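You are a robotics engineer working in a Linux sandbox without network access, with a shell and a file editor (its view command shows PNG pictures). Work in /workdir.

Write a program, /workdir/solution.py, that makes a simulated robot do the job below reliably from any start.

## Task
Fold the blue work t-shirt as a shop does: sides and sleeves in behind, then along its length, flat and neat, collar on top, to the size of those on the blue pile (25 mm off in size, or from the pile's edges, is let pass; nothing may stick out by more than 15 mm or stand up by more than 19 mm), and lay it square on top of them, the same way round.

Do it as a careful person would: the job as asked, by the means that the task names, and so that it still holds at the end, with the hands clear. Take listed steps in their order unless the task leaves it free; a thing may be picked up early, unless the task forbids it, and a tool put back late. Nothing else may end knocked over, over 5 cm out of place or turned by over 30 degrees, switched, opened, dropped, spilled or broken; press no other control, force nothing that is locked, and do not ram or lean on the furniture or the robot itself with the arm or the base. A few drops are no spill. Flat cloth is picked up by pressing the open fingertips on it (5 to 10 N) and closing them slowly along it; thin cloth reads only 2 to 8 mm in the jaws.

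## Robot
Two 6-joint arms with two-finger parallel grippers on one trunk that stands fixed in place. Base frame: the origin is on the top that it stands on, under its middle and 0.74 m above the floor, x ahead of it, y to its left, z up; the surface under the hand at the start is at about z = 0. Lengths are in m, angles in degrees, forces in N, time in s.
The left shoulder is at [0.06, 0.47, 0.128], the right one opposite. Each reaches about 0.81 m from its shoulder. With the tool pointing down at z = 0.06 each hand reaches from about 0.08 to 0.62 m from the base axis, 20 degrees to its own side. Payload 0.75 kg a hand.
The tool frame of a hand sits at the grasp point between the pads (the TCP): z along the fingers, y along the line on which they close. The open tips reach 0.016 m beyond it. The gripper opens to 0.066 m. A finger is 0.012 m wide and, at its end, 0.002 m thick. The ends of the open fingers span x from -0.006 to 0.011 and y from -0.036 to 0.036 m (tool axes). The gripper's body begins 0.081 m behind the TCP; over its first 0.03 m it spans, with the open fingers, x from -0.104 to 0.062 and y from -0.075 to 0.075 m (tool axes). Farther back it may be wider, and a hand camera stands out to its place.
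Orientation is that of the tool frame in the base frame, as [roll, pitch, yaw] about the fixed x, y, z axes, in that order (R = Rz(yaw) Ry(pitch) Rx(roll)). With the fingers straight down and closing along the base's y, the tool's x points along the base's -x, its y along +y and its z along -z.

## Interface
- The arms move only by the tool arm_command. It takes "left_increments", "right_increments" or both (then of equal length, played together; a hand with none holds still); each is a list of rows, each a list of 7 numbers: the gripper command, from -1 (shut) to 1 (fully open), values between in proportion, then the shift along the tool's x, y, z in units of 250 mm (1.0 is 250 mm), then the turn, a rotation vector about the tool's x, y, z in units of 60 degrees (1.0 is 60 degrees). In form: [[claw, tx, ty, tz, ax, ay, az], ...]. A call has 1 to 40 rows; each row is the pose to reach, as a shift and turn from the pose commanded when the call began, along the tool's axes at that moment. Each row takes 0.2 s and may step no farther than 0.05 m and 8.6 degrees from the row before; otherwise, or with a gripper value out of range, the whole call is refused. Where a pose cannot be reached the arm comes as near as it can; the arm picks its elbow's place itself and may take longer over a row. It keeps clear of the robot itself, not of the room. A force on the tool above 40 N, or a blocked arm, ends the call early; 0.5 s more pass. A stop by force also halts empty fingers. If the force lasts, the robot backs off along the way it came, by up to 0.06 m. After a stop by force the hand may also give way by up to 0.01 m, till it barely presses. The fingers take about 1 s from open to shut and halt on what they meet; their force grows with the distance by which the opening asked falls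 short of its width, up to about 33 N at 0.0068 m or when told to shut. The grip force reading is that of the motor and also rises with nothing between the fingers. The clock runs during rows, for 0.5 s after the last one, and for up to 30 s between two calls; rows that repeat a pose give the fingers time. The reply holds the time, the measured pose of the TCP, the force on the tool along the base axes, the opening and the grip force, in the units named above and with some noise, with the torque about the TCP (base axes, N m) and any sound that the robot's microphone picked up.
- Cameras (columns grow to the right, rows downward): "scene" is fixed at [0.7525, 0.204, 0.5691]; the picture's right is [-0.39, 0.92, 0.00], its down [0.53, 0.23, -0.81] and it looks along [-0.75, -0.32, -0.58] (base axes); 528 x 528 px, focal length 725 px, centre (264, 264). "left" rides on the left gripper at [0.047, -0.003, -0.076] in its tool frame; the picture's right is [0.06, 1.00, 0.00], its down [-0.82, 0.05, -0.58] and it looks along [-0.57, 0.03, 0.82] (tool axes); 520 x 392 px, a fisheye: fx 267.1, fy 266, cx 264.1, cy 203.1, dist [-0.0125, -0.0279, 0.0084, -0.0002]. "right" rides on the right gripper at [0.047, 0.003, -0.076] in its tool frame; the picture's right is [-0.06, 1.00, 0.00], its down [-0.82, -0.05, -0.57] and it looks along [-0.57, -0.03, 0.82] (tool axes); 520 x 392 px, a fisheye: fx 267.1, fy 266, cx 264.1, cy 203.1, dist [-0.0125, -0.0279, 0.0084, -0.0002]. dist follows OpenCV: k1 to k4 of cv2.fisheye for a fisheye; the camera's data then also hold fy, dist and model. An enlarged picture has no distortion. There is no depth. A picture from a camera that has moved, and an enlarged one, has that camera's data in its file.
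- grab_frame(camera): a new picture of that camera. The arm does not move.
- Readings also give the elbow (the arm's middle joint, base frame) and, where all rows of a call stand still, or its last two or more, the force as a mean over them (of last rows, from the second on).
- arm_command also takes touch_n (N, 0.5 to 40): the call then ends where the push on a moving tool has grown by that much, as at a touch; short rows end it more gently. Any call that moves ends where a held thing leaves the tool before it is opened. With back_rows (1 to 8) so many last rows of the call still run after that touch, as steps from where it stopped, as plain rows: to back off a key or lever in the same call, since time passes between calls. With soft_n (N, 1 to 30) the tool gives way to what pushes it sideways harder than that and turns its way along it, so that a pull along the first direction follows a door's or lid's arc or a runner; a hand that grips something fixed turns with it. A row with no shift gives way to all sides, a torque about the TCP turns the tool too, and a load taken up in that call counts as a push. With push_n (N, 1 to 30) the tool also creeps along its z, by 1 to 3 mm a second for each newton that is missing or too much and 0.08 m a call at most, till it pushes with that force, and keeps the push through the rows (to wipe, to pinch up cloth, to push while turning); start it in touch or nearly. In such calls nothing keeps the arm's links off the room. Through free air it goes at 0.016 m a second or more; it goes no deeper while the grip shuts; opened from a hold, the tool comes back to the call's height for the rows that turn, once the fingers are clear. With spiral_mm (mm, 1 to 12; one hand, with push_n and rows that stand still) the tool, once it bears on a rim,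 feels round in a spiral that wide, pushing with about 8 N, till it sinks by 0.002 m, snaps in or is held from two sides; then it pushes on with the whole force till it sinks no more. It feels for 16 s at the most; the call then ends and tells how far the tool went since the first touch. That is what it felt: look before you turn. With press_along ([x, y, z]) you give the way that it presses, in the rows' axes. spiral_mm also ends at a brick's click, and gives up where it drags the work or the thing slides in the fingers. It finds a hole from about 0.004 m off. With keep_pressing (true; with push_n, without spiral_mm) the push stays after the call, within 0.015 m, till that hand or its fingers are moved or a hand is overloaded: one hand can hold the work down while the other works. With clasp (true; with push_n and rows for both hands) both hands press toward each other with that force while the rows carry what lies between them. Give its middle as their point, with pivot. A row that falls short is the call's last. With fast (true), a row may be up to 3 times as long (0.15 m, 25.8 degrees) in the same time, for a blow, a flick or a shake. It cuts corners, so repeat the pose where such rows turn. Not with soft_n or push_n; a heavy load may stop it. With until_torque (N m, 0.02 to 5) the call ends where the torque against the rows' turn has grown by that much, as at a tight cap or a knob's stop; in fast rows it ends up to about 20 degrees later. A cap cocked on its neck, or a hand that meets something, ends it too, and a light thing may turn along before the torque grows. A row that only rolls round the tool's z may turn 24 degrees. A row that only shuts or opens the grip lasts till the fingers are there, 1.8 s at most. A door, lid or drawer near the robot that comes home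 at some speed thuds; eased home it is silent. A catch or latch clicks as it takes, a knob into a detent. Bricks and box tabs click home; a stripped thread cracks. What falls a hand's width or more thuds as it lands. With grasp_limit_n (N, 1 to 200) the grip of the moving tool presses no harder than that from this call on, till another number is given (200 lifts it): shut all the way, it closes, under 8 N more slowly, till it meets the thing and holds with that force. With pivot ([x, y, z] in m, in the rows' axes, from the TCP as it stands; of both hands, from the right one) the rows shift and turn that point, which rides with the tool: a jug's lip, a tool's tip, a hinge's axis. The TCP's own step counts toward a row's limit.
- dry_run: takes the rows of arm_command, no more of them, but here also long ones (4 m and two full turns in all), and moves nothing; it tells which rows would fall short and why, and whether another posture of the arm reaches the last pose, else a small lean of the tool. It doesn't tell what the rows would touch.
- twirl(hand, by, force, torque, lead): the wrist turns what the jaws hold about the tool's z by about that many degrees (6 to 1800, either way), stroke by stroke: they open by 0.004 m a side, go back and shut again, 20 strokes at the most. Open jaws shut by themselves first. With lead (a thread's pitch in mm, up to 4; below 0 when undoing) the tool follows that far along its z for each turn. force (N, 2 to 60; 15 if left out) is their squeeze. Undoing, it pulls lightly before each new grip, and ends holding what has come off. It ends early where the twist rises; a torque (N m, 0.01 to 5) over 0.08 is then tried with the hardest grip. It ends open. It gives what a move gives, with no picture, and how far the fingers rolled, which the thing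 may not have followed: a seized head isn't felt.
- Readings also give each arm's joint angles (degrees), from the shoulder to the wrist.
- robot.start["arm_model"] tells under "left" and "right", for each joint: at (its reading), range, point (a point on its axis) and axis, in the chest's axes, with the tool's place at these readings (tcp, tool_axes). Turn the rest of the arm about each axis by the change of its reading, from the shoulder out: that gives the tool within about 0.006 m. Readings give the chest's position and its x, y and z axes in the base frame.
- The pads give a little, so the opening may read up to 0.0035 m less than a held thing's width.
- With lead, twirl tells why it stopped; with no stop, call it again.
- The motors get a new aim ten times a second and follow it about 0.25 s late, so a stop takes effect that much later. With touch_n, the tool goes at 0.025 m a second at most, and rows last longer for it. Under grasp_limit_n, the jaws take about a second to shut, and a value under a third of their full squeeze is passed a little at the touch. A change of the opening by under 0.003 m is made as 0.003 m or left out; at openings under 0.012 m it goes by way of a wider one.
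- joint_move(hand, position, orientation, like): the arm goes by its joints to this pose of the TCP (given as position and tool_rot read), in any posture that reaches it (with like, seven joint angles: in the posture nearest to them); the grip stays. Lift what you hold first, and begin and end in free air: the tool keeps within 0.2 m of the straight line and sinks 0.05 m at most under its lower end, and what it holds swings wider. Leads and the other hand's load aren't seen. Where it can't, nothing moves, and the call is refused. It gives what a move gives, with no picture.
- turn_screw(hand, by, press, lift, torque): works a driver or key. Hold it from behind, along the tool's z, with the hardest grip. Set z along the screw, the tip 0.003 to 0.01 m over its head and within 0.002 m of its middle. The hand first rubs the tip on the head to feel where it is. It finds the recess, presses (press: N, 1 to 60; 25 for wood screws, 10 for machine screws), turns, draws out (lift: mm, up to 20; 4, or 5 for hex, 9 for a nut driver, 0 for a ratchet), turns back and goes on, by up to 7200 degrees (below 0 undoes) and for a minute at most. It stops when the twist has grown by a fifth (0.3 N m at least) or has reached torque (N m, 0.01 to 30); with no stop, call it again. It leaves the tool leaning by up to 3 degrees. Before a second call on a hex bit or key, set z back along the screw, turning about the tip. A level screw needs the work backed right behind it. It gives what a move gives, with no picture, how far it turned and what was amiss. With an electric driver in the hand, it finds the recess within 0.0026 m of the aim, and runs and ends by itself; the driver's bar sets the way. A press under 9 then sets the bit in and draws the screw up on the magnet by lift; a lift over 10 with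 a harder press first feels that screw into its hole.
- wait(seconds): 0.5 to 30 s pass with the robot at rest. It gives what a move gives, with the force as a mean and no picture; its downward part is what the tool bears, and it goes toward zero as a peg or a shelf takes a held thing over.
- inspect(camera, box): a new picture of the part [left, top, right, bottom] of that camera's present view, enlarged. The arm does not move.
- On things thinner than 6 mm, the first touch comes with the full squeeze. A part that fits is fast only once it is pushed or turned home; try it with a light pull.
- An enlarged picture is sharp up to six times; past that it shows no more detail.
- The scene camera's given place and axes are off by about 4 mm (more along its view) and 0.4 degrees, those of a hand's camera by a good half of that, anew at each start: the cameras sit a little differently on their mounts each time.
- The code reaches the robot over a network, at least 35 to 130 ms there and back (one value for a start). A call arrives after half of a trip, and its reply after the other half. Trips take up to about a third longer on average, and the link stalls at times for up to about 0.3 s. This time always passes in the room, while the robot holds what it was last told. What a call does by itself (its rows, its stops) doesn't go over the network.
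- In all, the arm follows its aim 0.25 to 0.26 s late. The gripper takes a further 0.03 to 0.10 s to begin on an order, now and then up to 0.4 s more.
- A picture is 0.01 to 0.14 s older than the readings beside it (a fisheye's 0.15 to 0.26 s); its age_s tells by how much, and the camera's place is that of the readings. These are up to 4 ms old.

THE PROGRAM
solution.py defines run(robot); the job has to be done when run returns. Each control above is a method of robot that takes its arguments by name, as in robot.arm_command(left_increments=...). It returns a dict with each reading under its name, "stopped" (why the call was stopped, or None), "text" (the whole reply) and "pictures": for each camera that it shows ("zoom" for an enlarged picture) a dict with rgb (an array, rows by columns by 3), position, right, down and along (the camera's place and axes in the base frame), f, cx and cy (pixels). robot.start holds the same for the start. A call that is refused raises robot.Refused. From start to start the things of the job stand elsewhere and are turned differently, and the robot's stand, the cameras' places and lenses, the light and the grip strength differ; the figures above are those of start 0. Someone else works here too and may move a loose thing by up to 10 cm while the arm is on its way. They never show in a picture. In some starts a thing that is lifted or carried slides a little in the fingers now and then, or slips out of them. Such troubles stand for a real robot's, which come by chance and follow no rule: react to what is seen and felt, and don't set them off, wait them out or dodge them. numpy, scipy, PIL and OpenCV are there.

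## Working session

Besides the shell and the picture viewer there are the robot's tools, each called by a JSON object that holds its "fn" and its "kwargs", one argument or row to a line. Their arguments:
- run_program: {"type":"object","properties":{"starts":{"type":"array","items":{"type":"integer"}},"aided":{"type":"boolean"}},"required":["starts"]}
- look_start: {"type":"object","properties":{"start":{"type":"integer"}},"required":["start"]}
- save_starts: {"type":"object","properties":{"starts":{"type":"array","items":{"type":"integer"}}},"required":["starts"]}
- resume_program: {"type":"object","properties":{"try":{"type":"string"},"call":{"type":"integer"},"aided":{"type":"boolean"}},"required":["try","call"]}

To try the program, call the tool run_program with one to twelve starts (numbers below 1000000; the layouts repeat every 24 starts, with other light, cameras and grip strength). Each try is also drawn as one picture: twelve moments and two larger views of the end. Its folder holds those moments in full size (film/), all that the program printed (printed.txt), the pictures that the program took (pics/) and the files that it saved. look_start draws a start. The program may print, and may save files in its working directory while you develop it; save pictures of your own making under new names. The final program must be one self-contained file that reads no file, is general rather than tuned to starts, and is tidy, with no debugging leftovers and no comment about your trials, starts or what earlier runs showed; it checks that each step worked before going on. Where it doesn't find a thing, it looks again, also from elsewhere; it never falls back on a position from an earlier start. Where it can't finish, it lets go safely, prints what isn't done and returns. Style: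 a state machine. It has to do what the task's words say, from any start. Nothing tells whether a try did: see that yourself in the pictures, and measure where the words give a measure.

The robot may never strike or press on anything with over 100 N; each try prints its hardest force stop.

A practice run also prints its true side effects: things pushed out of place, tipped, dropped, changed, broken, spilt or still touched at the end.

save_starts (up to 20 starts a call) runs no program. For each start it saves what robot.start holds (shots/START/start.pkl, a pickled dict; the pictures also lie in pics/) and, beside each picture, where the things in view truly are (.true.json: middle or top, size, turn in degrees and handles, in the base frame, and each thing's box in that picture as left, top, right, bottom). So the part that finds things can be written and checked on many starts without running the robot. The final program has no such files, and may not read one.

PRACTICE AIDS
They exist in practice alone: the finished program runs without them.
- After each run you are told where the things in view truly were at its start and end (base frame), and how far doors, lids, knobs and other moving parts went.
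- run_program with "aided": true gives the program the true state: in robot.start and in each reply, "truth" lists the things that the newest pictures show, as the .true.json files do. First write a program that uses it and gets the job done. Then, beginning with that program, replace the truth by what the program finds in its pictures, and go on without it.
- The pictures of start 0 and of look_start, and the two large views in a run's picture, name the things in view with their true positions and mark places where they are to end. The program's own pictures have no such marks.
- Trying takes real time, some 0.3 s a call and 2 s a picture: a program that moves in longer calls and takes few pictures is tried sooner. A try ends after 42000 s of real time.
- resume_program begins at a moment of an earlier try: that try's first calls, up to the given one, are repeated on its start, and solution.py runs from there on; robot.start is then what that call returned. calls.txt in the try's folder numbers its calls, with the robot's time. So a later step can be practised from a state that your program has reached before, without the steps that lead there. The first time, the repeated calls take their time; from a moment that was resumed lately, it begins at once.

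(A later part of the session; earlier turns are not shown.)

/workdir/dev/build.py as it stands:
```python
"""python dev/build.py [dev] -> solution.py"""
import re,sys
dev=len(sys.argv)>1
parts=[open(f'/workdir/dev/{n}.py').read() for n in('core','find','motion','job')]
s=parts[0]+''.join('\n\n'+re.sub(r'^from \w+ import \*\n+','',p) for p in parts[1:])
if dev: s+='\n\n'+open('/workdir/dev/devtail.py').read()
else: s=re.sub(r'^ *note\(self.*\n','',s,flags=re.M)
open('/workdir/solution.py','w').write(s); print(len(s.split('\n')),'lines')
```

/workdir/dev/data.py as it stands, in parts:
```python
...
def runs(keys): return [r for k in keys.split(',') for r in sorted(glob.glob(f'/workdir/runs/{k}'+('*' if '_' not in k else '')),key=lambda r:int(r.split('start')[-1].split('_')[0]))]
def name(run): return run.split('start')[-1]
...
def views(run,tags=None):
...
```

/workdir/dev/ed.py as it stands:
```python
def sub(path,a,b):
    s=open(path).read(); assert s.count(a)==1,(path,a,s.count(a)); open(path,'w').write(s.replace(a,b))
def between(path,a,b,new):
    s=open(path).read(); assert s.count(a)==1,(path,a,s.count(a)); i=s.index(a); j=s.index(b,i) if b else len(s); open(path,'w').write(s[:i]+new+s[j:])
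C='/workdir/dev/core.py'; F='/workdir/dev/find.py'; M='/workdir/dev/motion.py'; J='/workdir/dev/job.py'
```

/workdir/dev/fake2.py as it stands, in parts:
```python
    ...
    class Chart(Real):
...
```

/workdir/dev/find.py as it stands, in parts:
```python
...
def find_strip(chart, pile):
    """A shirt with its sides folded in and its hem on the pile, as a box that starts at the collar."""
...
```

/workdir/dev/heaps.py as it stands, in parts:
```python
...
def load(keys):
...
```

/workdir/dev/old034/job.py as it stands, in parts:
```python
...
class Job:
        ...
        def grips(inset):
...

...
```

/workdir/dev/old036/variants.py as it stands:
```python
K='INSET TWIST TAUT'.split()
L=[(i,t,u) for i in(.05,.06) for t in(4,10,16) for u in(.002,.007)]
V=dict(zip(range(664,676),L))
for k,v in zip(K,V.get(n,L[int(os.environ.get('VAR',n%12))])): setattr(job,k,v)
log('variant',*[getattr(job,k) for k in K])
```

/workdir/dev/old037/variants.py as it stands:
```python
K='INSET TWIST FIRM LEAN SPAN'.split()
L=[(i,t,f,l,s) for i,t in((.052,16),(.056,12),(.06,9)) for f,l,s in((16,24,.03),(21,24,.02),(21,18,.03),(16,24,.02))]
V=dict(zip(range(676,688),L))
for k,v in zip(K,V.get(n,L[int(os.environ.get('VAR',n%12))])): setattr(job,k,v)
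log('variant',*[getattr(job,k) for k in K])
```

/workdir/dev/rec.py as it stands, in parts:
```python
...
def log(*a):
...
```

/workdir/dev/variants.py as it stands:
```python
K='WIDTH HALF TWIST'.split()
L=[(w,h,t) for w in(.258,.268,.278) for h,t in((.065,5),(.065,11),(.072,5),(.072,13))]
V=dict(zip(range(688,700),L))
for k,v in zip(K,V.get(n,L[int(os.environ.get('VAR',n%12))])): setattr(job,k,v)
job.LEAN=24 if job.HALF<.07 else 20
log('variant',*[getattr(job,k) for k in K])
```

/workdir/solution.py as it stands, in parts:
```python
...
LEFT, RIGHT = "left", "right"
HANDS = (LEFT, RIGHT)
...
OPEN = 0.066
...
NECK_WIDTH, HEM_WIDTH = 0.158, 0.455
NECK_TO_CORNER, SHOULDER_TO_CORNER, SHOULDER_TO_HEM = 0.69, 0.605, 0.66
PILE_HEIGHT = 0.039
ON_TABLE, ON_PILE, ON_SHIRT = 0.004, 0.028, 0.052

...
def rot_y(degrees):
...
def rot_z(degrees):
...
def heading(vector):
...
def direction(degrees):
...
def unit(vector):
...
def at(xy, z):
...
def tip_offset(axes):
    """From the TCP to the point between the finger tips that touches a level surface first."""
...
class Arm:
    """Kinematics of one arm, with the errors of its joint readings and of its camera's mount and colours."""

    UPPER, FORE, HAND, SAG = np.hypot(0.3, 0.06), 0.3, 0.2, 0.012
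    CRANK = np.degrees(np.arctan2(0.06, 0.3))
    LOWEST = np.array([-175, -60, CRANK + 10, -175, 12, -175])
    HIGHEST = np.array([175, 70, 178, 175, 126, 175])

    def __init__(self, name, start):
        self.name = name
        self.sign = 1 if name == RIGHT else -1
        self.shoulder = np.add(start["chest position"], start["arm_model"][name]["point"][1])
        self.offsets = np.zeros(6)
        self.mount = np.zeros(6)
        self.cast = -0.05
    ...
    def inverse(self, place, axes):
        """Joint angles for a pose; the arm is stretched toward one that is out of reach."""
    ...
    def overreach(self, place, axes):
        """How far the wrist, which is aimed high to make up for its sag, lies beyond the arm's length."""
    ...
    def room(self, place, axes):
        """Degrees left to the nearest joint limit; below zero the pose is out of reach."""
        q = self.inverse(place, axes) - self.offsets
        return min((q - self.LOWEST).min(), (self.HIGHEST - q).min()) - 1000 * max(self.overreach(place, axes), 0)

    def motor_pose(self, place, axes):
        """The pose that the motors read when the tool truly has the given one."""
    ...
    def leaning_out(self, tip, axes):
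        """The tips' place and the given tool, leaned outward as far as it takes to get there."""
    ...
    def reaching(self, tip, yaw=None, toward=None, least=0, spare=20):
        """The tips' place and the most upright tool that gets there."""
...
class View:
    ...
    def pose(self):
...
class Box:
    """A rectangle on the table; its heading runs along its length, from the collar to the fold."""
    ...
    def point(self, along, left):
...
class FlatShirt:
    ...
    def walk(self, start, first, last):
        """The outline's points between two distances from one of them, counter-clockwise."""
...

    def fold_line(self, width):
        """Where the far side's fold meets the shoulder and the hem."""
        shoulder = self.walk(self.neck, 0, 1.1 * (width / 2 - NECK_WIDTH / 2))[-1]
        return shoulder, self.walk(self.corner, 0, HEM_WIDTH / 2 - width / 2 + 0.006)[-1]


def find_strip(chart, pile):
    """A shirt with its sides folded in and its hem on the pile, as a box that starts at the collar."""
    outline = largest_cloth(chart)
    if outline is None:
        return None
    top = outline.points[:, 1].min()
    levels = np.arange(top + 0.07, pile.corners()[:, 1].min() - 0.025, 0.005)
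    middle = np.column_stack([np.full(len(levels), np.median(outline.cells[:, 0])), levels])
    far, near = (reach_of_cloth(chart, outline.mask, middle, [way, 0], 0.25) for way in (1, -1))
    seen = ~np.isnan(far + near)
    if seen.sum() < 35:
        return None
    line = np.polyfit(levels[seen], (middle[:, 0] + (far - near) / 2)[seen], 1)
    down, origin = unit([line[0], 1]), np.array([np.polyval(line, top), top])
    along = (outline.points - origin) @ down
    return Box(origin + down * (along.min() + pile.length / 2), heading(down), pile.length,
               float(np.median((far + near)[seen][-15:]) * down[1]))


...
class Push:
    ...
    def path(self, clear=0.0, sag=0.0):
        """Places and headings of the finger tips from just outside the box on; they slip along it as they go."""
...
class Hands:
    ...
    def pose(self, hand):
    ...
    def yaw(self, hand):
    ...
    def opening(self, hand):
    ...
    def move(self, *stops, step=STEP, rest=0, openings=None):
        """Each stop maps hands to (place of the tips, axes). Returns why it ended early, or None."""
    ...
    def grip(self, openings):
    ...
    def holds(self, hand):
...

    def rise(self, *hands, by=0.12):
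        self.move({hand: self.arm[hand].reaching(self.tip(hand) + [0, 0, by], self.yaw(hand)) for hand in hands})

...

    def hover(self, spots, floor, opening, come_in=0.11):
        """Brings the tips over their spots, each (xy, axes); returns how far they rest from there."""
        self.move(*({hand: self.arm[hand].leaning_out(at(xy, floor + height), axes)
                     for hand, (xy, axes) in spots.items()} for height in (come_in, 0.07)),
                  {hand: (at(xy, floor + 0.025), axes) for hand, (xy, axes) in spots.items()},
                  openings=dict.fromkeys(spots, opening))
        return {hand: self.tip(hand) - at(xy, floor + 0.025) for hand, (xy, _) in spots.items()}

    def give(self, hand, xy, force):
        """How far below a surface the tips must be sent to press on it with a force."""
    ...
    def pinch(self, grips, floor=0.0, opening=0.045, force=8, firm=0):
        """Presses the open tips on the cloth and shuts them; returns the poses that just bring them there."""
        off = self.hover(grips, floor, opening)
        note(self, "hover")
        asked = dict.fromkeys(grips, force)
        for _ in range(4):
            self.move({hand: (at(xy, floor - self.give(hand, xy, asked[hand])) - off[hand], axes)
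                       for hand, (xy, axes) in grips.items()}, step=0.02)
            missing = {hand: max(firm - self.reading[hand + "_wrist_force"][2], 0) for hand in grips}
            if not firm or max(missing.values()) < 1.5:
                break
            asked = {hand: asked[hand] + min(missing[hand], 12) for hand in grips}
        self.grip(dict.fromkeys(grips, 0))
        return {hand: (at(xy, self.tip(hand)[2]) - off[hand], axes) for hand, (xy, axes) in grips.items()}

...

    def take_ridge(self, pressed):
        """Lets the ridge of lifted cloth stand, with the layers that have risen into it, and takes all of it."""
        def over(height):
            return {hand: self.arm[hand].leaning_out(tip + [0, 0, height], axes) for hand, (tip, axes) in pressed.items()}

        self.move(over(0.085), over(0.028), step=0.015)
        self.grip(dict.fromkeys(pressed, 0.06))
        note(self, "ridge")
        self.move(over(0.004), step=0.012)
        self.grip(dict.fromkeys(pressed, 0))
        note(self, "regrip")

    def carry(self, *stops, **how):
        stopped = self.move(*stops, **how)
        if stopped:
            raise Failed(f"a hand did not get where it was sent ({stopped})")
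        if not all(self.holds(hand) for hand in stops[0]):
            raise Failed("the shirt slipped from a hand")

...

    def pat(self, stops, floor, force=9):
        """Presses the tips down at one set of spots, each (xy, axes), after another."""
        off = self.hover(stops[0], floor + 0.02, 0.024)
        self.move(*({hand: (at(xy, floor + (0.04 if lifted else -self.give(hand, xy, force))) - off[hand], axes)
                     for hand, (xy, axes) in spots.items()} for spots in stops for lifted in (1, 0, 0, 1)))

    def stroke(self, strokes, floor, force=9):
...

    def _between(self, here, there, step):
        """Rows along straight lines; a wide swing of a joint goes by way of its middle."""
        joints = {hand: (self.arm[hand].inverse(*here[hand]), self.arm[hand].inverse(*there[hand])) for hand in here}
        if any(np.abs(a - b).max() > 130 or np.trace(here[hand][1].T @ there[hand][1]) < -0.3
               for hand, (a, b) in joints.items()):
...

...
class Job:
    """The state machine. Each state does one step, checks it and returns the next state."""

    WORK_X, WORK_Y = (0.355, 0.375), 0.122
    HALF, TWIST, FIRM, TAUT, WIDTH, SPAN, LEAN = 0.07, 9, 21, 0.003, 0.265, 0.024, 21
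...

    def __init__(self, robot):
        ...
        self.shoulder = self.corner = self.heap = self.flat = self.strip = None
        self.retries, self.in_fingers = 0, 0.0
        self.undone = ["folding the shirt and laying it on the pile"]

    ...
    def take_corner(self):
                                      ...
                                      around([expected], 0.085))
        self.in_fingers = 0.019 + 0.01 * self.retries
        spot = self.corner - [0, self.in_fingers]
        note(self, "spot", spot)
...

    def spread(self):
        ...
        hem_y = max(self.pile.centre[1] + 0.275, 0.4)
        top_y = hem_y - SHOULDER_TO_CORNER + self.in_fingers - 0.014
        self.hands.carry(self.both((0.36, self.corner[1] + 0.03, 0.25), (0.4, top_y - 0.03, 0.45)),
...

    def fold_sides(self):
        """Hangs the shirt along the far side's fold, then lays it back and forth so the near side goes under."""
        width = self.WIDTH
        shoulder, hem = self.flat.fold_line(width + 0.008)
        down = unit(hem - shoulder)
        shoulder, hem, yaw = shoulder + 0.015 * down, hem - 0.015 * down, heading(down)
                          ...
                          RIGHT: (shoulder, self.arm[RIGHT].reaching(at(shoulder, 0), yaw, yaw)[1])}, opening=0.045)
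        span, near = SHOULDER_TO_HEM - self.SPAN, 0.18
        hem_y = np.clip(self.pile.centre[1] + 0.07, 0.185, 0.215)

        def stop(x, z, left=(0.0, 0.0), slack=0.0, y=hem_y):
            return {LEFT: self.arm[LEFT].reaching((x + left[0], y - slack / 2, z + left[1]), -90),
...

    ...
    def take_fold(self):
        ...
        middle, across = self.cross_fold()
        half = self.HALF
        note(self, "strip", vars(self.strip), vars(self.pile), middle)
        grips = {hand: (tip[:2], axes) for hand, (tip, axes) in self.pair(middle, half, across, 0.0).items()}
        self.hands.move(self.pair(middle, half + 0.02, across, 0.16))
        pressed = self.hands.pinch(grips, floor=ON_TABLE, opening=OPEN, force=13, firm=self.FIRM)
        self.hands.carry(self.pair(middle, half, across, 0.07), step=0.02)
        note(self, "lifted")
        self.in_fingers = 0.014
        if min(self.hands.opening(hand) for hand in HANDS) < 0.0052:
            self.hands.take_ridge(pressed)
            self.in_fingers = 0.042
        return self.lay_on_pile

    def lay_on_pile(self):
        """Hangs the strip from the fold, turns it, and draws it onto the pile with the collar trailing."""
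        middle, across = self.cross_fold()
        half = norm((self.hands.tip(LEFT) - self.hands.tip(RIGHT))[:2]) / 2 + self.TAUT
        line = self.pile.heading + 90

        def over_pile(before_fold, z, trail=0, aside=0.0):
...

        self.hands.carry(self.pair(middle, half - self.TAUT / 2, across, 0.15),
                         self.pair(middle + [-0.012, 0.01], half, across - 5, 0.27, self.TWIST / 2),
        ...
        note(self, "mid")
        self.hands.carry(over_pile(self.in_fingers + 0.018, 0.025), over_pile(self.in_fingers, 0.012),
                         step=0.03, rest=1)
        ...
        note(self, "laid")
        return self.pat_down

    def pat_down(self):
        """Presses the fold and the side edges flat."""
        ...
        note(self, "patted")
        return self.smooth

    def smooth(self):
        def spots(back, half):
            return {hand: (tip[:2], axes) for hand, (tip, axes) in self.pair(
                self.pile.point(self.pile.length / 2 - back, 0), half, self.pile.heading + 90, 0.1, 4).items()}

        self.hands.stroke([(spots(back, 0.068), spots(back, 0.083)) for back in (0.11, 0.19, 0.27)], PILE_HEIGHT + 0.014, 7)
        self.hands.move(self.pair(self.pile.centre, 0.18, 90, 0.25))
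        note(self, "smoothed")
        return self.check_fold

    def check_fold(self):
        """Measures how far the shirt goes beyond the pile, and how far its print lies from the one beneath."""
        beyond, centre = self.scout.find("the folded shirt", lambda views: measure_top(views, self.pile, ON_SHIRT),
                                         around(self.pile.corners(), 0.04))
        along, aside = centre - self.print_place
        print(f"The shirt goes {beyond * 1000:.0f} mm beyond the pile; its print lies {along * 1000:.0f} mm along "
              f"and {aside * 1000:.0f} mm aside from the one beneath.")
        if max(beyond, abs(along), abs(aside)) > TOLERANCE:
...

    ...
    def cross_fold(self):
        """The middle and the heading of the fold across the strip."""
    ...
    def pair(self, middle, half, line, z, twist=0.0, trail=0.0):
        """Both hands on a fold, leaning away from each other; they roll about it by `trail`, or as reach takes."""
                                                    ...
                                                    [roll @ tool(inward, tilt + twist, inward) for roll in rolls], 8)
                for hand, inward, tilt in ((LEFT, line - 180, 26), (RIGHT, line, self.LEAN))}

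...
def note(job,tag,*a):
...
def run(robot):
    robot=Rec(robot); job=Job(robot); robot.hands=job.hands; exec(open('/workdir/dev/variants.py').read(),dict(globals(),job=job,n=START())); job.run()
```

```bash
cd /workdir; cat > /tmp/e.py <<'E'
import sys; sys.path.insert(0,'/workdir/dev')
from ed import *
# core: elbow
sub(C,'''        """Degrees left to the nearest joint limit; below zero the pose is out of reach."""
        q = self.inverse(place, axes) - self.offsets
        return min((q - self.LOWEST).min(), (self.HIGHEST - q).min()) - 1000 * max(self.overreach(place, axes), 0)
''','''        """Degrees left to the nearest joint limit, or to an elbow that swings out sideways toward a wall."""
        q = self.inverse(place, axes) - self.offsets
        elbow_out = -self.UPPER * min(np.sin(np.radians(q[1] + self.CRANK)), 0) * np.sin(np.radians(q[0]))
        return (min((q - self.LOWEST).min(), (self.HIGHEST - q).min(), 2000 * (self.ELBOW_ROOM - elbow_out))
                - 1000 * max(self.overreach(place, axes), 0))
''')
sub(C,'''    CRANK = np.degrees(np.arctan2(0.06, 0.3))
''','''    CRANK = np.degrees(np.arctan2(0.06, 0.3))
    ELBOW_ROOM = 0.052
''')
# motion
between(M,"    def rise(self","    def hover(",'''    def rise(self, *hands, by):
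        self.move({hand: self.arm[hand].reaching(self.tip(hand) + [0, 0, by], self.yaw(hand)) for hand in hands})

    def let_go(self):
        """Lowers what the hands hold, opens them and lifts them clear."""
        def at_height(z, hands):
            return {hand: self.arm[hand].leaning_out(at(self.tip(hand), z), self.pose(hand)[1]) for hand in hands}

        holding = [hand for hand in HANDS if self.holds(hand)]
        if holding:
            self.move(at_height(0.14, holding), step=0.03)
            self.grip(dict.fromkeys(holding, OPEN))
        self.move(at_height(0.25, HANDS))

''')
between(M,"        asked = dict.fromkeys(grips, force)","        self.grip(dict.fromkeys(grips, 0))",'''        asked = dict.fromkeys(grips, force)
        for _ in range(4):
            stopped = self.move({hand: (at(xy, floor - self.give(hand, xy, asked[hand])) - off[hand], axes)
                                 for hand, (xy, axes) in grips.items()}, step=0.02)
            missing = {hand: max(firm - self.reading[hand + "_wrist_force"][2], 0) for hand in grips}
            if stopped or not firm or max(missing.values()) < 1.5:
                break
            asked = {hand: asked[hand] + min(missing[hand], 12) for hand in grips}
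''')
between(M,"    def take_ridge(","    def carry(",'''    def take_ridge(self, pressed, thin):
        """Lets the ridge of lifted cloth stand, with the layers that have risen into it, and takes all of it.

        The ridge is lower at the hands that hold only a thin part of it.
        """
        def over(height, more=0.0):
            return {hand: self.arm[hand].leaning_out(tip + [0, 0, height + more * (hand not in thin)], axes)
                    for hand, (tip, axes) in pressed.items()}

        self.move(over(0.085), over(0.028), step=0.015)
        self.grip(dict.fromkeys(pressed, 0.06))
        note(self, "ridge")
        self.move(over(0.003, 0.008), step=0.012)
        self.grip(dict.fromkeys(pressed, 0))
        note(self, "regrip")

''')
between(M,"    def pat(","    def _between(",'''    def stroke(self, strokes, floor, force=8):
        """Presses the tips down and draws them along; a stroke is two sets of spots, each (xy, axes)."""
        off = self.hover(strokes[0][0], floor + 0.02, 0.034)

        def stop(spots, pressed):
            return {hand: (at(xy, floor + (-self.give(hand, xy, force) if pressed else 0.04)) - off[hand], axes)
                    for hand, (xy, axes) in spots.items()}

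        self.move(*(stop(spots, pressed) for start, end in strokes for spots, pressed in
                    ((start, False), (start, True), (start, True), (end, True), (end, True), (end, False))))

''')
# find
between(F,"    def fold_line(","def find_strip",'''    def fold_line(self, width):
        """Where the far side's fold meets the shoulder and the hem."""
        shoulder = self.walk(self.neck, 0, 1.1 * (width / 2 - NECK_WIDTH / 2) + 0.004)[-1]
        return shoulder, self.walk(self.corner, 0, HEM_WIDTH / 2 - width / 2 + 0.006)[-1]


''')
sub(F,'''    along = (outline.points - origin) @ down
''','''    along = (outline.points - origin) @ down
    if abs(heading(down) - 90) > 10 or np.ptp(np.percentile((far + near)[seen], (10, 90))) > 0.06:
        return None
''')
# job
between(J,"    WORK_X, WORK_Y =","    SWING =",'''    # Where the pile stands during the work, and where the strip lies: the shirt with its sides folded in.
    WORK_X, WORK_Y = (0.355, 0.375), 0.122
    STRIP_NEAR_X, STRIP_HEM_Y = 0.18, 0.205
    # The hands hold the cross fold this far from its middle, and lean by this much more to keep the sides in.
    HALF_GRIP, TWIST = 0.065, 9
    # The hanging strip's way to the pile's collar end: x, y, z and the part of the quarter turn that is still to go.
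''')
sub(C,"PILE_HEIGHT = 0.039\n","STRIP_WIDTH = 0.266  # with its sides folded in; it spreads to the pile's width as it is laid down\nPILE_HEIGHT = 0.039\n")
between(J,"        width = self.WIDTH\n","        down = unit(hem - shoulder)","        shoulder, hem = self.flat.fold_line(STRIP_WIDTH)\n")
between(J,"        span, near = SHOULDER_TO_HEM","        def stop(x, z","        span, width, near, hem_y = SHOULDER_TO_HEM - 0.024, STRIP_WIDTH, self.STRIP_NEAR_X, self.STRIP_HEM_Y\n\n")
sub(J,"        half = self.HALF\n","        half = self.HALF_GRIP\n")
sub(J,"firm=self.FIRM","firm=21")
between(J,"        self.in_fingers = 0.014\n","        return self.lay_on_pile",'''        thin = [hand for hand in HANDS if self.hands.opening(hand) < 0.0048]
        if thin:
            self.hands.take_ridge(pressed, thin)
        self.fold_in_fingers = 0.04 if thin else 0.015
''')
sub(J,"[:2]) / 2 + self.TAUT","[:2]) / 2 + 0.003")
sub(J,"half - self.TAUT / 2","half - 0.0015")
sub(J,"over_pile(self.in_fingers + 0.018, 0.025), over_pile(self.in_fingers, 0.012),","over_pile(self.fold_in_fingers + 0.018, 0.025), over_pile(self.fold_in_fingers, 0.012),")
sub(J,"self.in_fingers = 0.019 + 0.01 * self.retries\n        spot = self.corner - [0, self.in_fingers]","self.corner_in_fingers = 0.019 + 0.01 * self.retries\n        spot = self.corner - [0, self.corner_in_fingers]")
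sub(J,"SHOULDER_TO_CORNER + self.in_fingers","SHOULDER_TO_CORNER + self.corner_in_fingers")
sub(J,"        self.retries, self.in_fingers = 0, 0.0\n","        self.corner_in_fingers = self.fold_in_fingers = 0.0\n        self.retries = 0\n")
sub(J,"(RIGHT, line, self.LEAN)","(RIGHT, line, 24)")
sub(J,"        return self.pat_down\n","        return self.smooth\n")
between(J,"    def pat_down(","    def check_fold(",'''    def smooth(self):
        """Presses the fold and the side edges flat, then strokes the front out from its middle."""
        def spots(along, left, right, twist=0):
            poses = self.pair(self.pile.point(along, (left + right) / 2), (left - right) / 2,
                              self.pile.heading + 90, 0.1, twist)
            return {hand: (tip[:2], axes) for hand, (tip, axes) in poses.items()}

        end, side = self.pile.length / 2 - 0.018, self.pile.width / 2 - 0.022
        pats = [spots(end, side, -side / 3), spots(end, side / 3, -side)]
        pats += [spots(end - back, side, -side) for back in (0.26, 0.17, 0.08)]
        strokes = [[spots(end - back, half, -half, 4) for half in (0.068, 0.083)] for back in (0.09, 0.17, 0.25)]
        self.hands.stroke([(pat, pat) for pat in pats] + strokes, PILE_HEIGHT + 0.014)
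        self.hands.move(self.pair(self.pile.centre, 0.18, 90, 0.25))
        note(self, "patted")
        return self.check_fold

''')
open('/workdir/dev/variants.py','w').write("log('variant none')\n")
E
python /tmp/e.py && python dev/build.py dev && cat > dev/elbow.py <<'E'
"""elbow and roll along the lay for a range of pile places"""
import sys,os,importlib.util,itertools; sys.path.insert(0,'/workdir/dev')
import numpy as np,pickle
os.system('mkdir -p /tmp/fake_start0'); os.chdir('/tmp/fake_start0')
sp=importlib.util.spec_from_file_location('sol','/workdir/solution.py'); m=importlib.util.module_from_spec(sp); sp.loader.exec_module(m); m.note=lambda *a:0
class R: start=pickle.load(open('/workdir/shots/218/start.pkl','rb'))
rng=np.random.default_rng(0)
for x,y,hd in itertools.product((.32,.345,.385),(.10,.14),(-15,0,9)):
    j=m.Job(R); H=j.hands; rows=[]
    for a in j.arm.values(): a.offsets=rng.normal(0,[1.5,.3,.3,3,3,3])
    j.pile=m.Box((x,y),hd,.35,.277); j.strip=m.Box((.335,-.293),90,.35,.27); mid,ac=j.cross_fold()
    H.aim={h:j.arm[h].motor_pose(t-m.tip_offset(A),A) for h,(t,A) in j.pair(mid,.065,ac,.07).items()}
    roll0=[np.degrees(A[2,1]) for t,A in j.pair(mid,.065,ac,0).values()]
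    H.tip=lambda h:j.pair(mid,.065,ac,.07)[h][0]; H.holds=lambda h:1
    def play(r): rows.extend(r); H.aim.update(r[-1])
    H._play=play; j.fold_in_fingers=.015; j.lay_on_pile(); a=j.arm['left']
    Q=np.array([a.inverse(*r['left']) for r in rows]); E=np.array([a.shoulder+(m.rot_z(-q[0])@m.rot_y(q[1]+a.CRANK))[:,2]*a.UPPER for q in Q]); k=E[:,1].argmax()
    roll=[max(np.degrees(np.arcsin(-r[h][1][:2,2]@m.direction(hd))) for r in rows[26:]) for h in m.HANDS]
    print(x,y,hd,'elbow',E[k].round(3),'row',k,'of',len(rows),'minx %.3f'%E[:,0].min(),'max roll',np.round(roll),'pinch roll',np.round(roll0))
E
python dev/elbow.py
```

```text
1446 lines
0.32 0.1 -15 elbow [0.012 0.512 0.427] row 33 of 58 minx 0.012 max roll [24. 26.] pinch roll [0. 0.]
0.32 0.1 0 elbow [0.027 0.518 0.428] row 28 of 57 minx 0.025 max roll [38. 20.] pinch roll [0. 0.]
0.32 0.1 9 elbow [0.029 0.518 0.428] row 28 of 57 minx 0.026 max roll [38. 22.] pinch roll [0. 0.]
0.32 0.14 -15 elbow [-0.009  0.518  0.422] row 30 of 59 minx -0.010 max roll [26. 33.] pinch roll [0. 0.]
0.32 0.14 0 elbow [0.008 0.518 0.425] row 27 of 57 minx -0.003 max roll [38. 24.] pinch roll [0. 0.]
0.32 0.14 9 elbow [0.013 0.521 0.426] row 30 of 60 minx 0.008 max roll [46. 27.] pinch roll [0. 0.]
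0.345 0.1 -15 elbow [0.024 0.496 0.431] row 33 of 58 minx 0.024 max roll [25. 25.] pinch roll [0. 0.]
0.345 0.1 0 elbow [0.024 0.518 0.428] row 30 of 56 minx 0.023 max roll [24. 25.] pinch roll [0. 0.]
0.345 0.1 9 elbow [0.032 0.517 0.429] row 30 of 55 minx 0.031 max roll [27. 28.] pinch roll [0. 0.]
0.345 0.14 -15 elbow [0.016 0.509 0.428] row 28 of 59 minx 0.003 max roll [25. 34.] pinch roll [0. 0.]
0.345 0.14 0 elbow [0.012 0.518 0.426] row 26 of 56 minx 0.001 max roll [32. 29.] pinch roll [0. 0.]
0.345 0.14 9 elbow [0.02  0.52  0.427] row 27 of 58 minx 0.009 max roll [33. 23.] pinch roll [0. 0.]
0.385 0.1 -15 elbow [0.049 0.477 0.434] row 33 of 58 minx 0.049 max roll [25. 25.] pinch roll [0. 0.]
0.385 0.1 0 elbow [0.034 0.495 0.432] row 31 of 56 minx 0.034 max roll [26. 24.] pinch roll [0. 0.]
0.385 0.1 9 elbow [0.036 0.499 0.432] row 31 of 56 minx 0.036 max roll [19. 25.] pinch roll [0. 0.]
0.385 0.14 -15 elbow [0.038 0.484 0.433] row 30 of 61 minx 0.032 max roll [24. 48.] pinch roll [0. 0.]
0.385 0.14 0 elbow [0.01  0.506 0.428] row 36 of 61 minx 0.010 max roll [23. 45.] pinch roll [0. 0.]
0.385 0.14 9 elbow [0.015 0.516 0.427] row 31 of 56 minx 0.015 max roll [26. 22.] pinch roll [0. 0.]
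```

```bash
cd /workdir && python dev/fake2.py 0 1 2 3 4 5 6 7 8 9 10 11 12 13 14 17 19 21 22 23 2>&1 | grep -v -E "^The shirt|^Done" | tail -40; cat > /tmp/t.py <<'E'
import sys,re; sys.path.insert(0,'/workdir/dev')
from data import *
import find
for run in runs('035,036,037,038'):
    V,T=views(run,'turn')
    if not V: continue
    m=re.search(r"## strip ({.*?}) ({.*?})",open(run+'/log.txt').read()); pile=Box(**eval(m[2]))
    old=np.ptp; v=[]
    def ptp(a): v.append(old(a)); return v[-1]
    np.ptp=ptp; s=find_strip(Chart(V,ON_TABLE),pile); np.ptp=old
    print(name(run),s and round(s.heading,1),np.round(v,3),end=' | ')
E
python /tmp/t.py; python dev/build.py && python -m pyflakes solution.py; awk 'length>120{print FILENAME": "FNR}' solution.py; grep -n "note(" solution.py
```

```text
== 0 time 189.8 calls 82 looks 46 pushes 3
== 1 time 212.6 calls 94 looks 51 pushes 4
== 2 time 183.4 calls 83 looks 47 pushes 2
== 3 time 191.0 calls 82 looks 46 pushes 2
== 4 time 207.4 calls 88 looks 49 pushes 4
== 5 time 206.8 calls 88 looks 48 pushes 4
== 6 time 208.4 calls 88 looks 50 pushes 4
== 7 time 174.8 calls 76 looks 43 pushes 2
== 8 time 182.6 calls 81 looks 46 pushes 3
== 9 time 202.2 calls 87 looks 48 pushes 4
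== 10 time 204.0 calls 88 looks 50 pushes 4
== 11 time 176.2 calls 76 looks 42 pushes 2
== 12 time 204.2 calls 89 looks 49 pushes 4
== 13 time 199.6 calls 87 looks 48 pushes 3
== 14 time 187.2 calls 82 looks 46 pushes 2
== 17 time 195.6 calls 83 looks 49 pushes 2
== 19 time 184.4 calls 80 looks 43 pushes 3
== 21 time 206.2 calls 87 looks 49 pushes 4
== 22 time 205.2 calls 86 looks 46 pushes 4
== 23 time 184.6 calls 82 looks 47 pushes 2
652 90.4 [0.002] | 653 90.6 [0.006] | 654 90.6 [0.012] | 655 91.5 [0.006] | 656 90.5 [0.016] | 657 89.6 [0.018] | 659 90.2 [0.011] | 660 90.6 [0.01] | 661 91.4 [0.014] | 662 90.9 [0.014] | 663 91.3 [0.008] | 664 91.4 [0.008] | 665 90.5 [0.014] | 666 91.4 [0.008] | 667 90.4 [0.016] | 668 90.8 [0.01] | 669 91.9 [0.016] | 670 90.9 [0.006] | 671 91.8 [0.008] | 673 91.4 [0.008] | 674 91.6 [0.006] | 675 91.2 [0.01] | 676 90.7 [0.01] | 677 89.7 [0.008] | 678 89.9 [0.014] | 679 90.9 [0.006] | 680 90.4 [0.013] | 681 90.5 [0.004] | 682 90.5 [0.008] | 683 90.7 [0.011] | 684 90.1 [0.006] | 685 90.2 [0.012] | 686 90.4 [0.01] | 687 90.3 [0.012] | 688 90.6 [0.01] | 689 90.2 [0.006] | 690 90.4 [0.012] | 691 89.6 [0.006] | 692 90.3 [0.006] | 693 90.8 [0.006] | 694 91.0 [0.006] | 695 90.2 [0.006] | 696 89.7 [0.008] | 697 None [] | 698 90.5 [0.01] | 699 90.1 [0.01] | 1377 lines
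python3.13: No module named pyflakes
```

{"fn": "run_program", "kwargs": {
  "starts": [700,701,702,703,704,705,706,707,708,709,710,711],
  "aided": false
}}

```text
start 700: the program ran to its end; ended at 137 s after 78 calls; force stops 0; side effects: crew pile was pushed out of place; picture: runs/039_start700/film.png
truly, at the start (base frame, m): blue work t-shirt middle [0.377, 0.007, 0.021], its own corners (two of the hem, then the upper outer ends) [[0.539, 0.243, 0.012], [0.516, 0.081, 0.002], [0.361, -0.181, 0.008], [0.374, 0.081, 0.035]], the middle of its top edge [0.396, -0.193, 0.002], 23% lying open
truly, at the end (base frame, m): blue work t-shirt middle [0.347, 0.026, 0.022], its own corners (two of the hem, then the upper outer ends) [[0.545, 0.39, 0.004], [0.302, 0.272, 0.027], [0.206, -0.128, 0.001], [0.537, -0.125, 0.001]], the middle of its top edge [0.292, -0.235, 0.002], 68% lying open; folded blue work t-shirt middle [0.372, 0.113, 0.029], turned 91.0 degrees; folded blue work t-shirt middle [0.358, 0.122, 0.009], turned 89.0 degrees
Stopped: a hand did not get where it was sent (out of reach)
Not done: folding the shirt and laying it on the pile; putting the pile back in its place

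start 701: the program ran to its end; ended at 134 s after 78 calls; force stops 0; side effects: crew pile was pushed out of place; picture: runs/039_start701/film.png
truly, at the start (base frame, m): blue work t-shirt middle [0.324, -0.014, 0.021], its own corners (two of the hem, then the upper outer ends) [[0.427, 0.254, 0.012], [0.442, 0.091, 0.002], [0.353, -0.2, 0.008], [0.305, 0.058, 0.035]], the middle of its top edge [0.39, -0.203, 0.002], 23% lying open
truly, at the end (base frame, m): blue work t-shirt middle [0.331, 0.05, 0.021], its own corners (two of the hem, then the upper outer ends) [[0.523, 0.401, 0.014], [0.245, 0.333, 0.041], [0.203, -0.08, 0.001], [0.57, -0.105, 0.001]], the middle of its top edge [0.304, -0.237, 0.002], 72% lying open; folded blue work t-shirt middle [0.368, 0.112, 0.029], turned 92.0 degrees; folded blue work t-shirt middle [0.353, 0.122, 0.009], turned 89.0 degrees
Stopped: a hand did not get where it was sent (out of reach)
Not done: folding the shirt and laying it on the pile; putting the pile back in its place

start 702: the program ran to its end; ended at 246 s after 138 calls; force stops 0; side effects: none; picture: runs/039_start702/film.png
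truly, at the start (base frame, m): blue work t-shirt middle [0.307, -0.012, 0.021], its own corners (two of the hem, then the upper outer ends) [[0.547, 0.145, 0.012], [0.464, 0.004, 0.002], [0.221, -0.179, 0.008], [0.333, 0.058, 0.035]], the middle of its top edge [0.249, -0.204, 0.002], 23% lying open
truly, at the end (base frame, m): blue work t-shirt middle [0.381, 0.463, 0.051], its own corners (two of the hem, then the upper outer ends) [[0.233, 0.432, 0.056], [0.227, 0.496, 0.046], [0.296, 0.476, 0.049], [0.295, 0.464, 0.06]], the middle of its top edge [0.208, 0.469, 0.041], 27% lying open; folded blue work t-shirt middle [0.365, 0.461, 0.029], turned 91.0 degrees; folded blue work t-shirt middle [0.354, 0.453, 0.009], turned 92.0 degrees
The shirt goes 10 mm beyond the pile; its print lies 3 mm along and 4 mm aside from the one beneath.
Done.

start 703: the program ran to its end; ended at 215 s after 116 calls; force stops 0; side effects: none; picture: runs/039_start703/film.png
truly, at the start (base frame, m): blue work t-shirt middle [0.324, -0.201, 0.021], its own corners (two of the hem, then the upper outer ends) [[0.496, 0.028, 0.012], [0.466, -0.133, 0.002], [0.3, -0.389, 0.008], [0.325, -0.127, 0.035]], the middle of its top edge [0.335, -0.402, 0.002], 23% lying open; folded blue work t-shirt middle [0.292, 0.234, 0.029], turned 81.0 degrees; folded blue work t-shirt middle [0.276, 0.234, 0.009], turned 79.0 degrees
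truly, at the end (base frame, m): blue work t-shirt middle [0.326, 0.217, 0.052], its own corners (two of the hem, then the upper outer ends) [[0.189, 0.098, 0.047], [0.177, 0.249, 0.049], [0.238, 0.209, 0.044], [0.238, 0.186, 0.061]], the middle of its top edge [0.159, 0.19, 0.041], 28% lying open; folded blue work t-shirt middle [0.313, 0.225, 0.029], turned 103.0 degrees; folded blue work t-shirt middle [0.297, 0.217, 0.009], turned 101.0 degrees
The shirt goes 23 mm beyond the pile; its print lies -4 mm along and -6 mm aside from the one beneath.
Done.

start 704: the program ran to its end; ended at 121 s after 73 calls; force stops 0; side effects: crew pile was pushed out of place; picture: runs/039_start704/film.png
truly, at the start (base frame, m): blue work t-shirt middle [0.356, -0.064, 0.021], its own corners (two of the hem, then the upper outer ends) [[0.577, 0.119, 0.012], [0.51, -0.031, 0.002], [0.29, -0.241, 0.008], [0.374, 0.008, 0.035]], the middle of its top edge [0.321, -0.262, 0.002], 23% lying open; folded blue work t-shirt middle [0.407, 0.389, 0.029], turned 87.0 degrees; folded blue work t-shirt middle [0.391, 0.389, 0.009], turned 85.0 degrees
truly, at the end (base frame, m): blue work t-shirt middle [0.337, 0.032, 0.022], its own corners (two of the hem, then the upper outer ends) [[0.48, 0.408, 0.014], [0.111, 0.278, 0.01], [0.227, -0.153, 0.001], [0.548, -0.055, 0.001]], the middle of its top edge [0.332, -0.231, 0.005], 68% lying open; folded blue work t-shirt middle [0.389, 0.119, 0.029], turned 95.0 degrees; folded blue work t-shirt middle [0.375, 0.122, 0.009], turned 93.0 degrees
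Stopped: a hand did not get where it was sent (out of reach)
Not done: folding the shirt and laying it on the pile; putting the pile back in its place

start 705: the program ran to its end; ended at 236 s after 131 calls; force stops 0; side effects: none; picture: runs/039_start705/film.png
truly, at the start (base frame, m): blue work t-shirt middle [0.347, 0.067, 0.021], its own corners (two of the hem, then the upper outer ends) [[0.515, 0.299, 0.012], [0.488, 0.137, 0.002], [0.326, -0.121, 0.008], [0.347, 0.141, 0.035]], the middle of its top edge [0.361, -0.133, 0.002], 23% lying open
truly, at the end (base frame, m): blue work t-shirt middle [0.384, 0.558, 0.051], its own corners (two of the hem, then the upper outer ends) [[0.239, 0.484, 0.045], [0.247, 0.584, 0.048], [0.283, 0.575, 0.056], [0.297, 0.599, 0.061]], the middle of its top edge [0.204, 0.548, 0.041], 29% lying open; folded blue work t-shirt middle [0.37, 0.545, 0.029], turned 92.0 degrees; folded blue work t-shirt middle [0.356, 0.535, 0.009], turned 93.0 degrees
The shirt goes 8 mm beyond the pile; its print lies -10 mm along and 1 mm aside from the one beneath.
Done.

start 706: the program ran to its end; ended at 239 s after 135 calls; force stops 0; side effects: none; picture: runs/039_start706/film.png
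truly, at the start (base frame, m): blue work t-shirt middle [0.288, 0.009, 0.021], its own corners (two of the hem, then the upper outer ends) [[0.459, 0.239, 0.012], [0.43, 0.078, 0.002], [0.264, -0.178, 0.008], [0.289, 0.084, 0.035]], the middle of its top edge [0.3, -0.191, 0.002], 23% lying open; folded blue work t-shirt middle [0.379, 0.45, 0.029], turned 91.0 degrees; folded blue work t-shirt middle [0.362, 0.444, 0.009], turned 89.0 degrees
truly, at the end (base frame, m): blue work t-shirt middle [0.391, 0.461, 0.05], its own corners (two of the hem, then the upper outer ends) [[0.241, 0.371, 0.049], [0.247, 0.512, 0.046], [0.289, 0.456, 0.045], [0.303, 0.469, 0.055]], the middle of its top edge [0.216, 0.461, 0.034], 29% lying open; folded blue work t-shirt middle [0.407, 0.462, 0.029], turned 86.0 degrees; folded blue work t-shirt middle [0.365, 0.458, 0.009], turned 88.0 degrees
The shirt goes 13 mm beyond the pile; its print lies -4 mm along and -1 mm aside from the one beneath.
Done.

start 707: the program ran to its end; ended at 224 s after 117 calls; force stops 0; side effects: none; picture: runs/039_start707/film.png
truly, at the start (base frame, m): blue work t-shirt middle [0.317, -0.177, 0.021], its own corners (two of the hem, then the upper outer ends) [[0.507, 0.038, 0.012], [0.463, -0.121, 0.002], [0.277, -0.361, 0.008], [0.324, -0.103, 0.035]], the middle of its top edge [0.311, -0.377, 0.002], 23% lying open; folded blue work t-shirt middle [0.368, 0.313, 0.029], turned 71.0 degrees; folded blue work t-shirt middle [0.354, 0.304, 0.009], turned 69.0 degrees
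truly, at the end (base frame, m): blue work t-shirt middle [0.407, 0.321, 0.053], its own corners (two of the hem, then the upper outer ends) [[0.274, 0.348, 0.049], [0.267, 0.349, 0.047], [0.339, 0.363, 0.068], [0.32, 0.279, 0.064]], the middle of its top edge [0.215, 0.317, 0.054], 29% lying open; folded blue work t-shirt middle [0.382, 0.311, 0.029], turned 82.0 degrees; folded blue work t-shirt middle [0.36, 0.319, 0.009], turned 83.0 degrees
The shirt goes 21 mm beyond the pile; its print lies 39 mm along and -20 mm aside from the one beneath.
Not done: getting the shirt square on the pile

start 708: the program ran to its end; ended at 140 s after 80 calls; force stops 0; side effects: crew pile was pushed out of place; picture: runs/039_start708/film.png
truly, at the start (base frame, m): blue work t-shirt middle [0.326, 0.031, 0.021], its own corners (two of the hem, then the upper outer ends) [[0.489, 0.267, 0.012], [0.465, 0.104, 0.002], [0.309, -0.157, 0.008], [0.324, 0.105, 0.035]], the middle of its top edge [0.344, -0.169, 0.002], 23% lying open
truly, at the end (base frame, m): blue work t-shirt middle [0.337, 0.042, 0.021], its own corners (two of the hem, then the upper outer ends) [[0.55, 0.386, 0.009], [0.262, 0.318, 0.027], [0.207, -0.111, 0.001], [0.557, -0.117, 0.001]], the middle of its top edge [0.294, -0.239, 0.002], 68% lying open; folded blue work t-shirt middle [0.379, 0.123, 0.029], turned 93.0 degrees; folded blue work t-shirt middle [0.362, 0.125, 0.009], turned 92.0 degrees
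Stopped: a hand did not get where it was sent (out of reach)
Not done: folding the shirt and laying it on the pile; putting the pile back in its place

start 709: the program ran to its end; ended at 248 s after 137 calls; force stops 0; side effects: none; picture: runs/039_start709/film.png
truly, at the start (base frame, m): blue work t-shirt middle [0.313, -0.267, 0.021], its own corners (two of the hem, then the upper outer ends) [[0.459, -0.021, 0.012], [0.446, -0.184, 0.002], [0.309, -0.456, 0.008], [0.305, -0.193, 0.035]], the middle of its top edge [0.345, -0.465, 0.002], 23% lying open; folded blue work t-shirt middle [0.363, 0.326, 0.029], turned 80.0 degrees; folded blue work t-shirt middle [0.348, 0.324, 0.009], turned 77.0 degrees
truly, at the end (base frame, m): blue work t-shirt middle [0.401, 0.34, 0.052], its own corners (two of the hem, then the upper outer ends) [[0.253, 0.266, 0.044], [0.257, 0.365, 0.046], [0.314, 0.344, 0.054], [0.317, 0.361, 0.068]], the middle of its top edge [0.228, 0.327, 0.041], 27% lying open; folded blue work t-shirt middle [0.38, 0.344, 0.029], turned 92.0 degrees; folded blue work t-shirt middle [0.359, 0.331, 0.009], turned 92.0 degrees
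The shirt goes 7 mm beyond the pile; its print lies 1 mm along and -1 mm aside from the one beneath.
Done.

start 710: the program ran to its end; ended at 224 s after 127 calls; force stops 0; side effects: none; picture: runs/039_start710/film.png
truly, at the start (base frame, m): blue work t-shirt middle [0.347, -0.236, 0.021], its own corners (two of the hem, then the upper outer ends) [[0.593, -0.089, 0.012], [0.504, -0.227, 0.002], [0.254, -0.4, 0.008], [0.376, -0.168, 0.035]], the middle of its top edge [0.282, -0.426, 0.002], 23% lying open; folded blue work t-shirt middle [0.319, 0.23, 0.029], turned 85.0 degrees; folded blue work t-shirt middle [0.302, 0.233, 0.009], turned 82.0 degrees
truly, at the end (base frame, m): blue work t-shirt middle [0.35, 0.23, 0.051], its own corners (two of the hem, then the upper outer ends) [[0.207, 0.153, 0.047], [0.185, 0.261, 0.044], [0.262, 0.242, 0.054], [0.279, 0.197, 0.058]], the middle of its top edge [0.181, 0.199, 0.041], 28% lying open; folded blue work t-shirt middle [0.335, 0.232, 0.029], turned 100.0 degrees; folded blue work t-shirt middle [0.319, 0.219, 0.009], turned 97.0 degrees
The shirt goes 10 mm beyond the pile; its print lies -0 mm along and -0 mm aside from the one beneath.
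Done.

start 711: the program ran to its end; ended at 273 s after 143 calls; force stops 0; side effects: none; picture: runs/039_start711/film.png
truly, at the start (base frame, m): blue work t-shirt middle [0.314, -0.015, 0.021], its own corners (two of the hem, then the upper outer ends) [[0.516, 0.188, 0.012], [0.464, 0.032, 0.002], [0.264, -0.197, 0.008], [0.325, 0.058, 0.035]], the middle of its top edge [0.297, -0.215, 0.002], 23% lying open; folded blue work t-shirt middle [0.364, 0.386, 0.029], turned 90.0 degrees; folded blue work t-shirt middle [0.347, 0.382, 0.009], turned 88.0 degrees
truly, at the end (base frame, m): blue work t-shirt middle [0.387, 0.402, 0.051], its own corners (two of the hem, then the upper outer ends) [[0.238, 0.347, 0.054], [0.233, 0.425, 0.047], [0.301, 0.405, 0.054], [0.302, 0.391, 0.052]], the middle of its top edge [0.215, 0.41, 0.041], 27% lying open; folded blue work t-shirt middle [0.369, 0.394, 0.029], turned 91.0 degrees; folded blue work t-shirt middle [0.355, 0.366, 0.009], turned 91.0 degrees
The shirt goes 14 mm beyond the pile; its print lies 2 mm along and 8 mm aside from the one beneath.
Done.
```

```bash
cd /workdir; mkdir -p dev/old039 && cp dev/{core,find,motion,job}.py dev/old039/; ls runs/039_start700; for s in 700 701 704 708; do tail -12 runs/039_start$s/calls.txt | cut -c1-260; echo; done; ls runs/039_start707/pics | tail -8; cat runs/039_start707/pics/$(ls runs/039_start707/pics | grep json | tail -1)
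```

```text
calls.txt
film
film.png
pics
printed.txt
solution.py
67 122.2 s arm_command
68 123.0 s arm_command
69 123.8 s arm_command
70 124.5 s arm_command
71 125.5 s arm_command
72 127.1 s arm_command
73 128.1 s arm_command
74 128.9 s arm_command
75 129.7 s arm_command
76 130.5 s arm_command
77 131.3 s arm_command
78 137.3 s arm_command

67 117.7 s arm_command
68 118.5 s arm_command
69 119.3 s arm_command
70 120.1 s arm_command
71 121.0 s arm_command
72 123.8 s arm_command
73 125.0 s arm_command
74 125.8 s arm_command
75 126.6 s arm_command
76 127.4 s arm_command
77 128.2 s arm_command
78 134.2 s arm_command

62 105.0 s arm_command
63 105.8 s arm_command
64 106.5 s arm_command
65 107.3 s arm_command
66 108.2 s arm_command
67 110.8 s arm_command
68 111.9 s arm_command
69 112.8 s arm_command
70 113.5 s arm_command
71 114.4 s arm_command
72 115.2 s arm_command
73 121.1 s arm_command

69 123.9 s arm_command
70 124.6 s arm_command
71 125.3 s arm_command
72 126.1 s arm_command
73 127.0 s arm_command
74 129.5 s arm_command
75 130.7 s arm_command
76 131.5 s arm_command
77 132.2 s arm_command
78 133.1 s arm_command
79 133.8 s arm_command
80 139.9 s arm_command

129_right.json
129_right.png
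132_left.json
132_left.png
133_right.json
133_right.png
140_left.json
140_left.png
{"position": [0.4133, 0.4182, 0.3793], "right": [-0.1398, 0.9899, 0.0228], "down": [0.8017, 0.0997, 0.5893], "along": [0.5812, 0.1007, -0.8075], "f": 267.1, "cx": 264.1, "cy": 203.1, "fy": 266.0, "dist": [-0.0125, -0.0279, 0.0084, -0.0002], "model": "fisheye", "age_s": 0.2}
```

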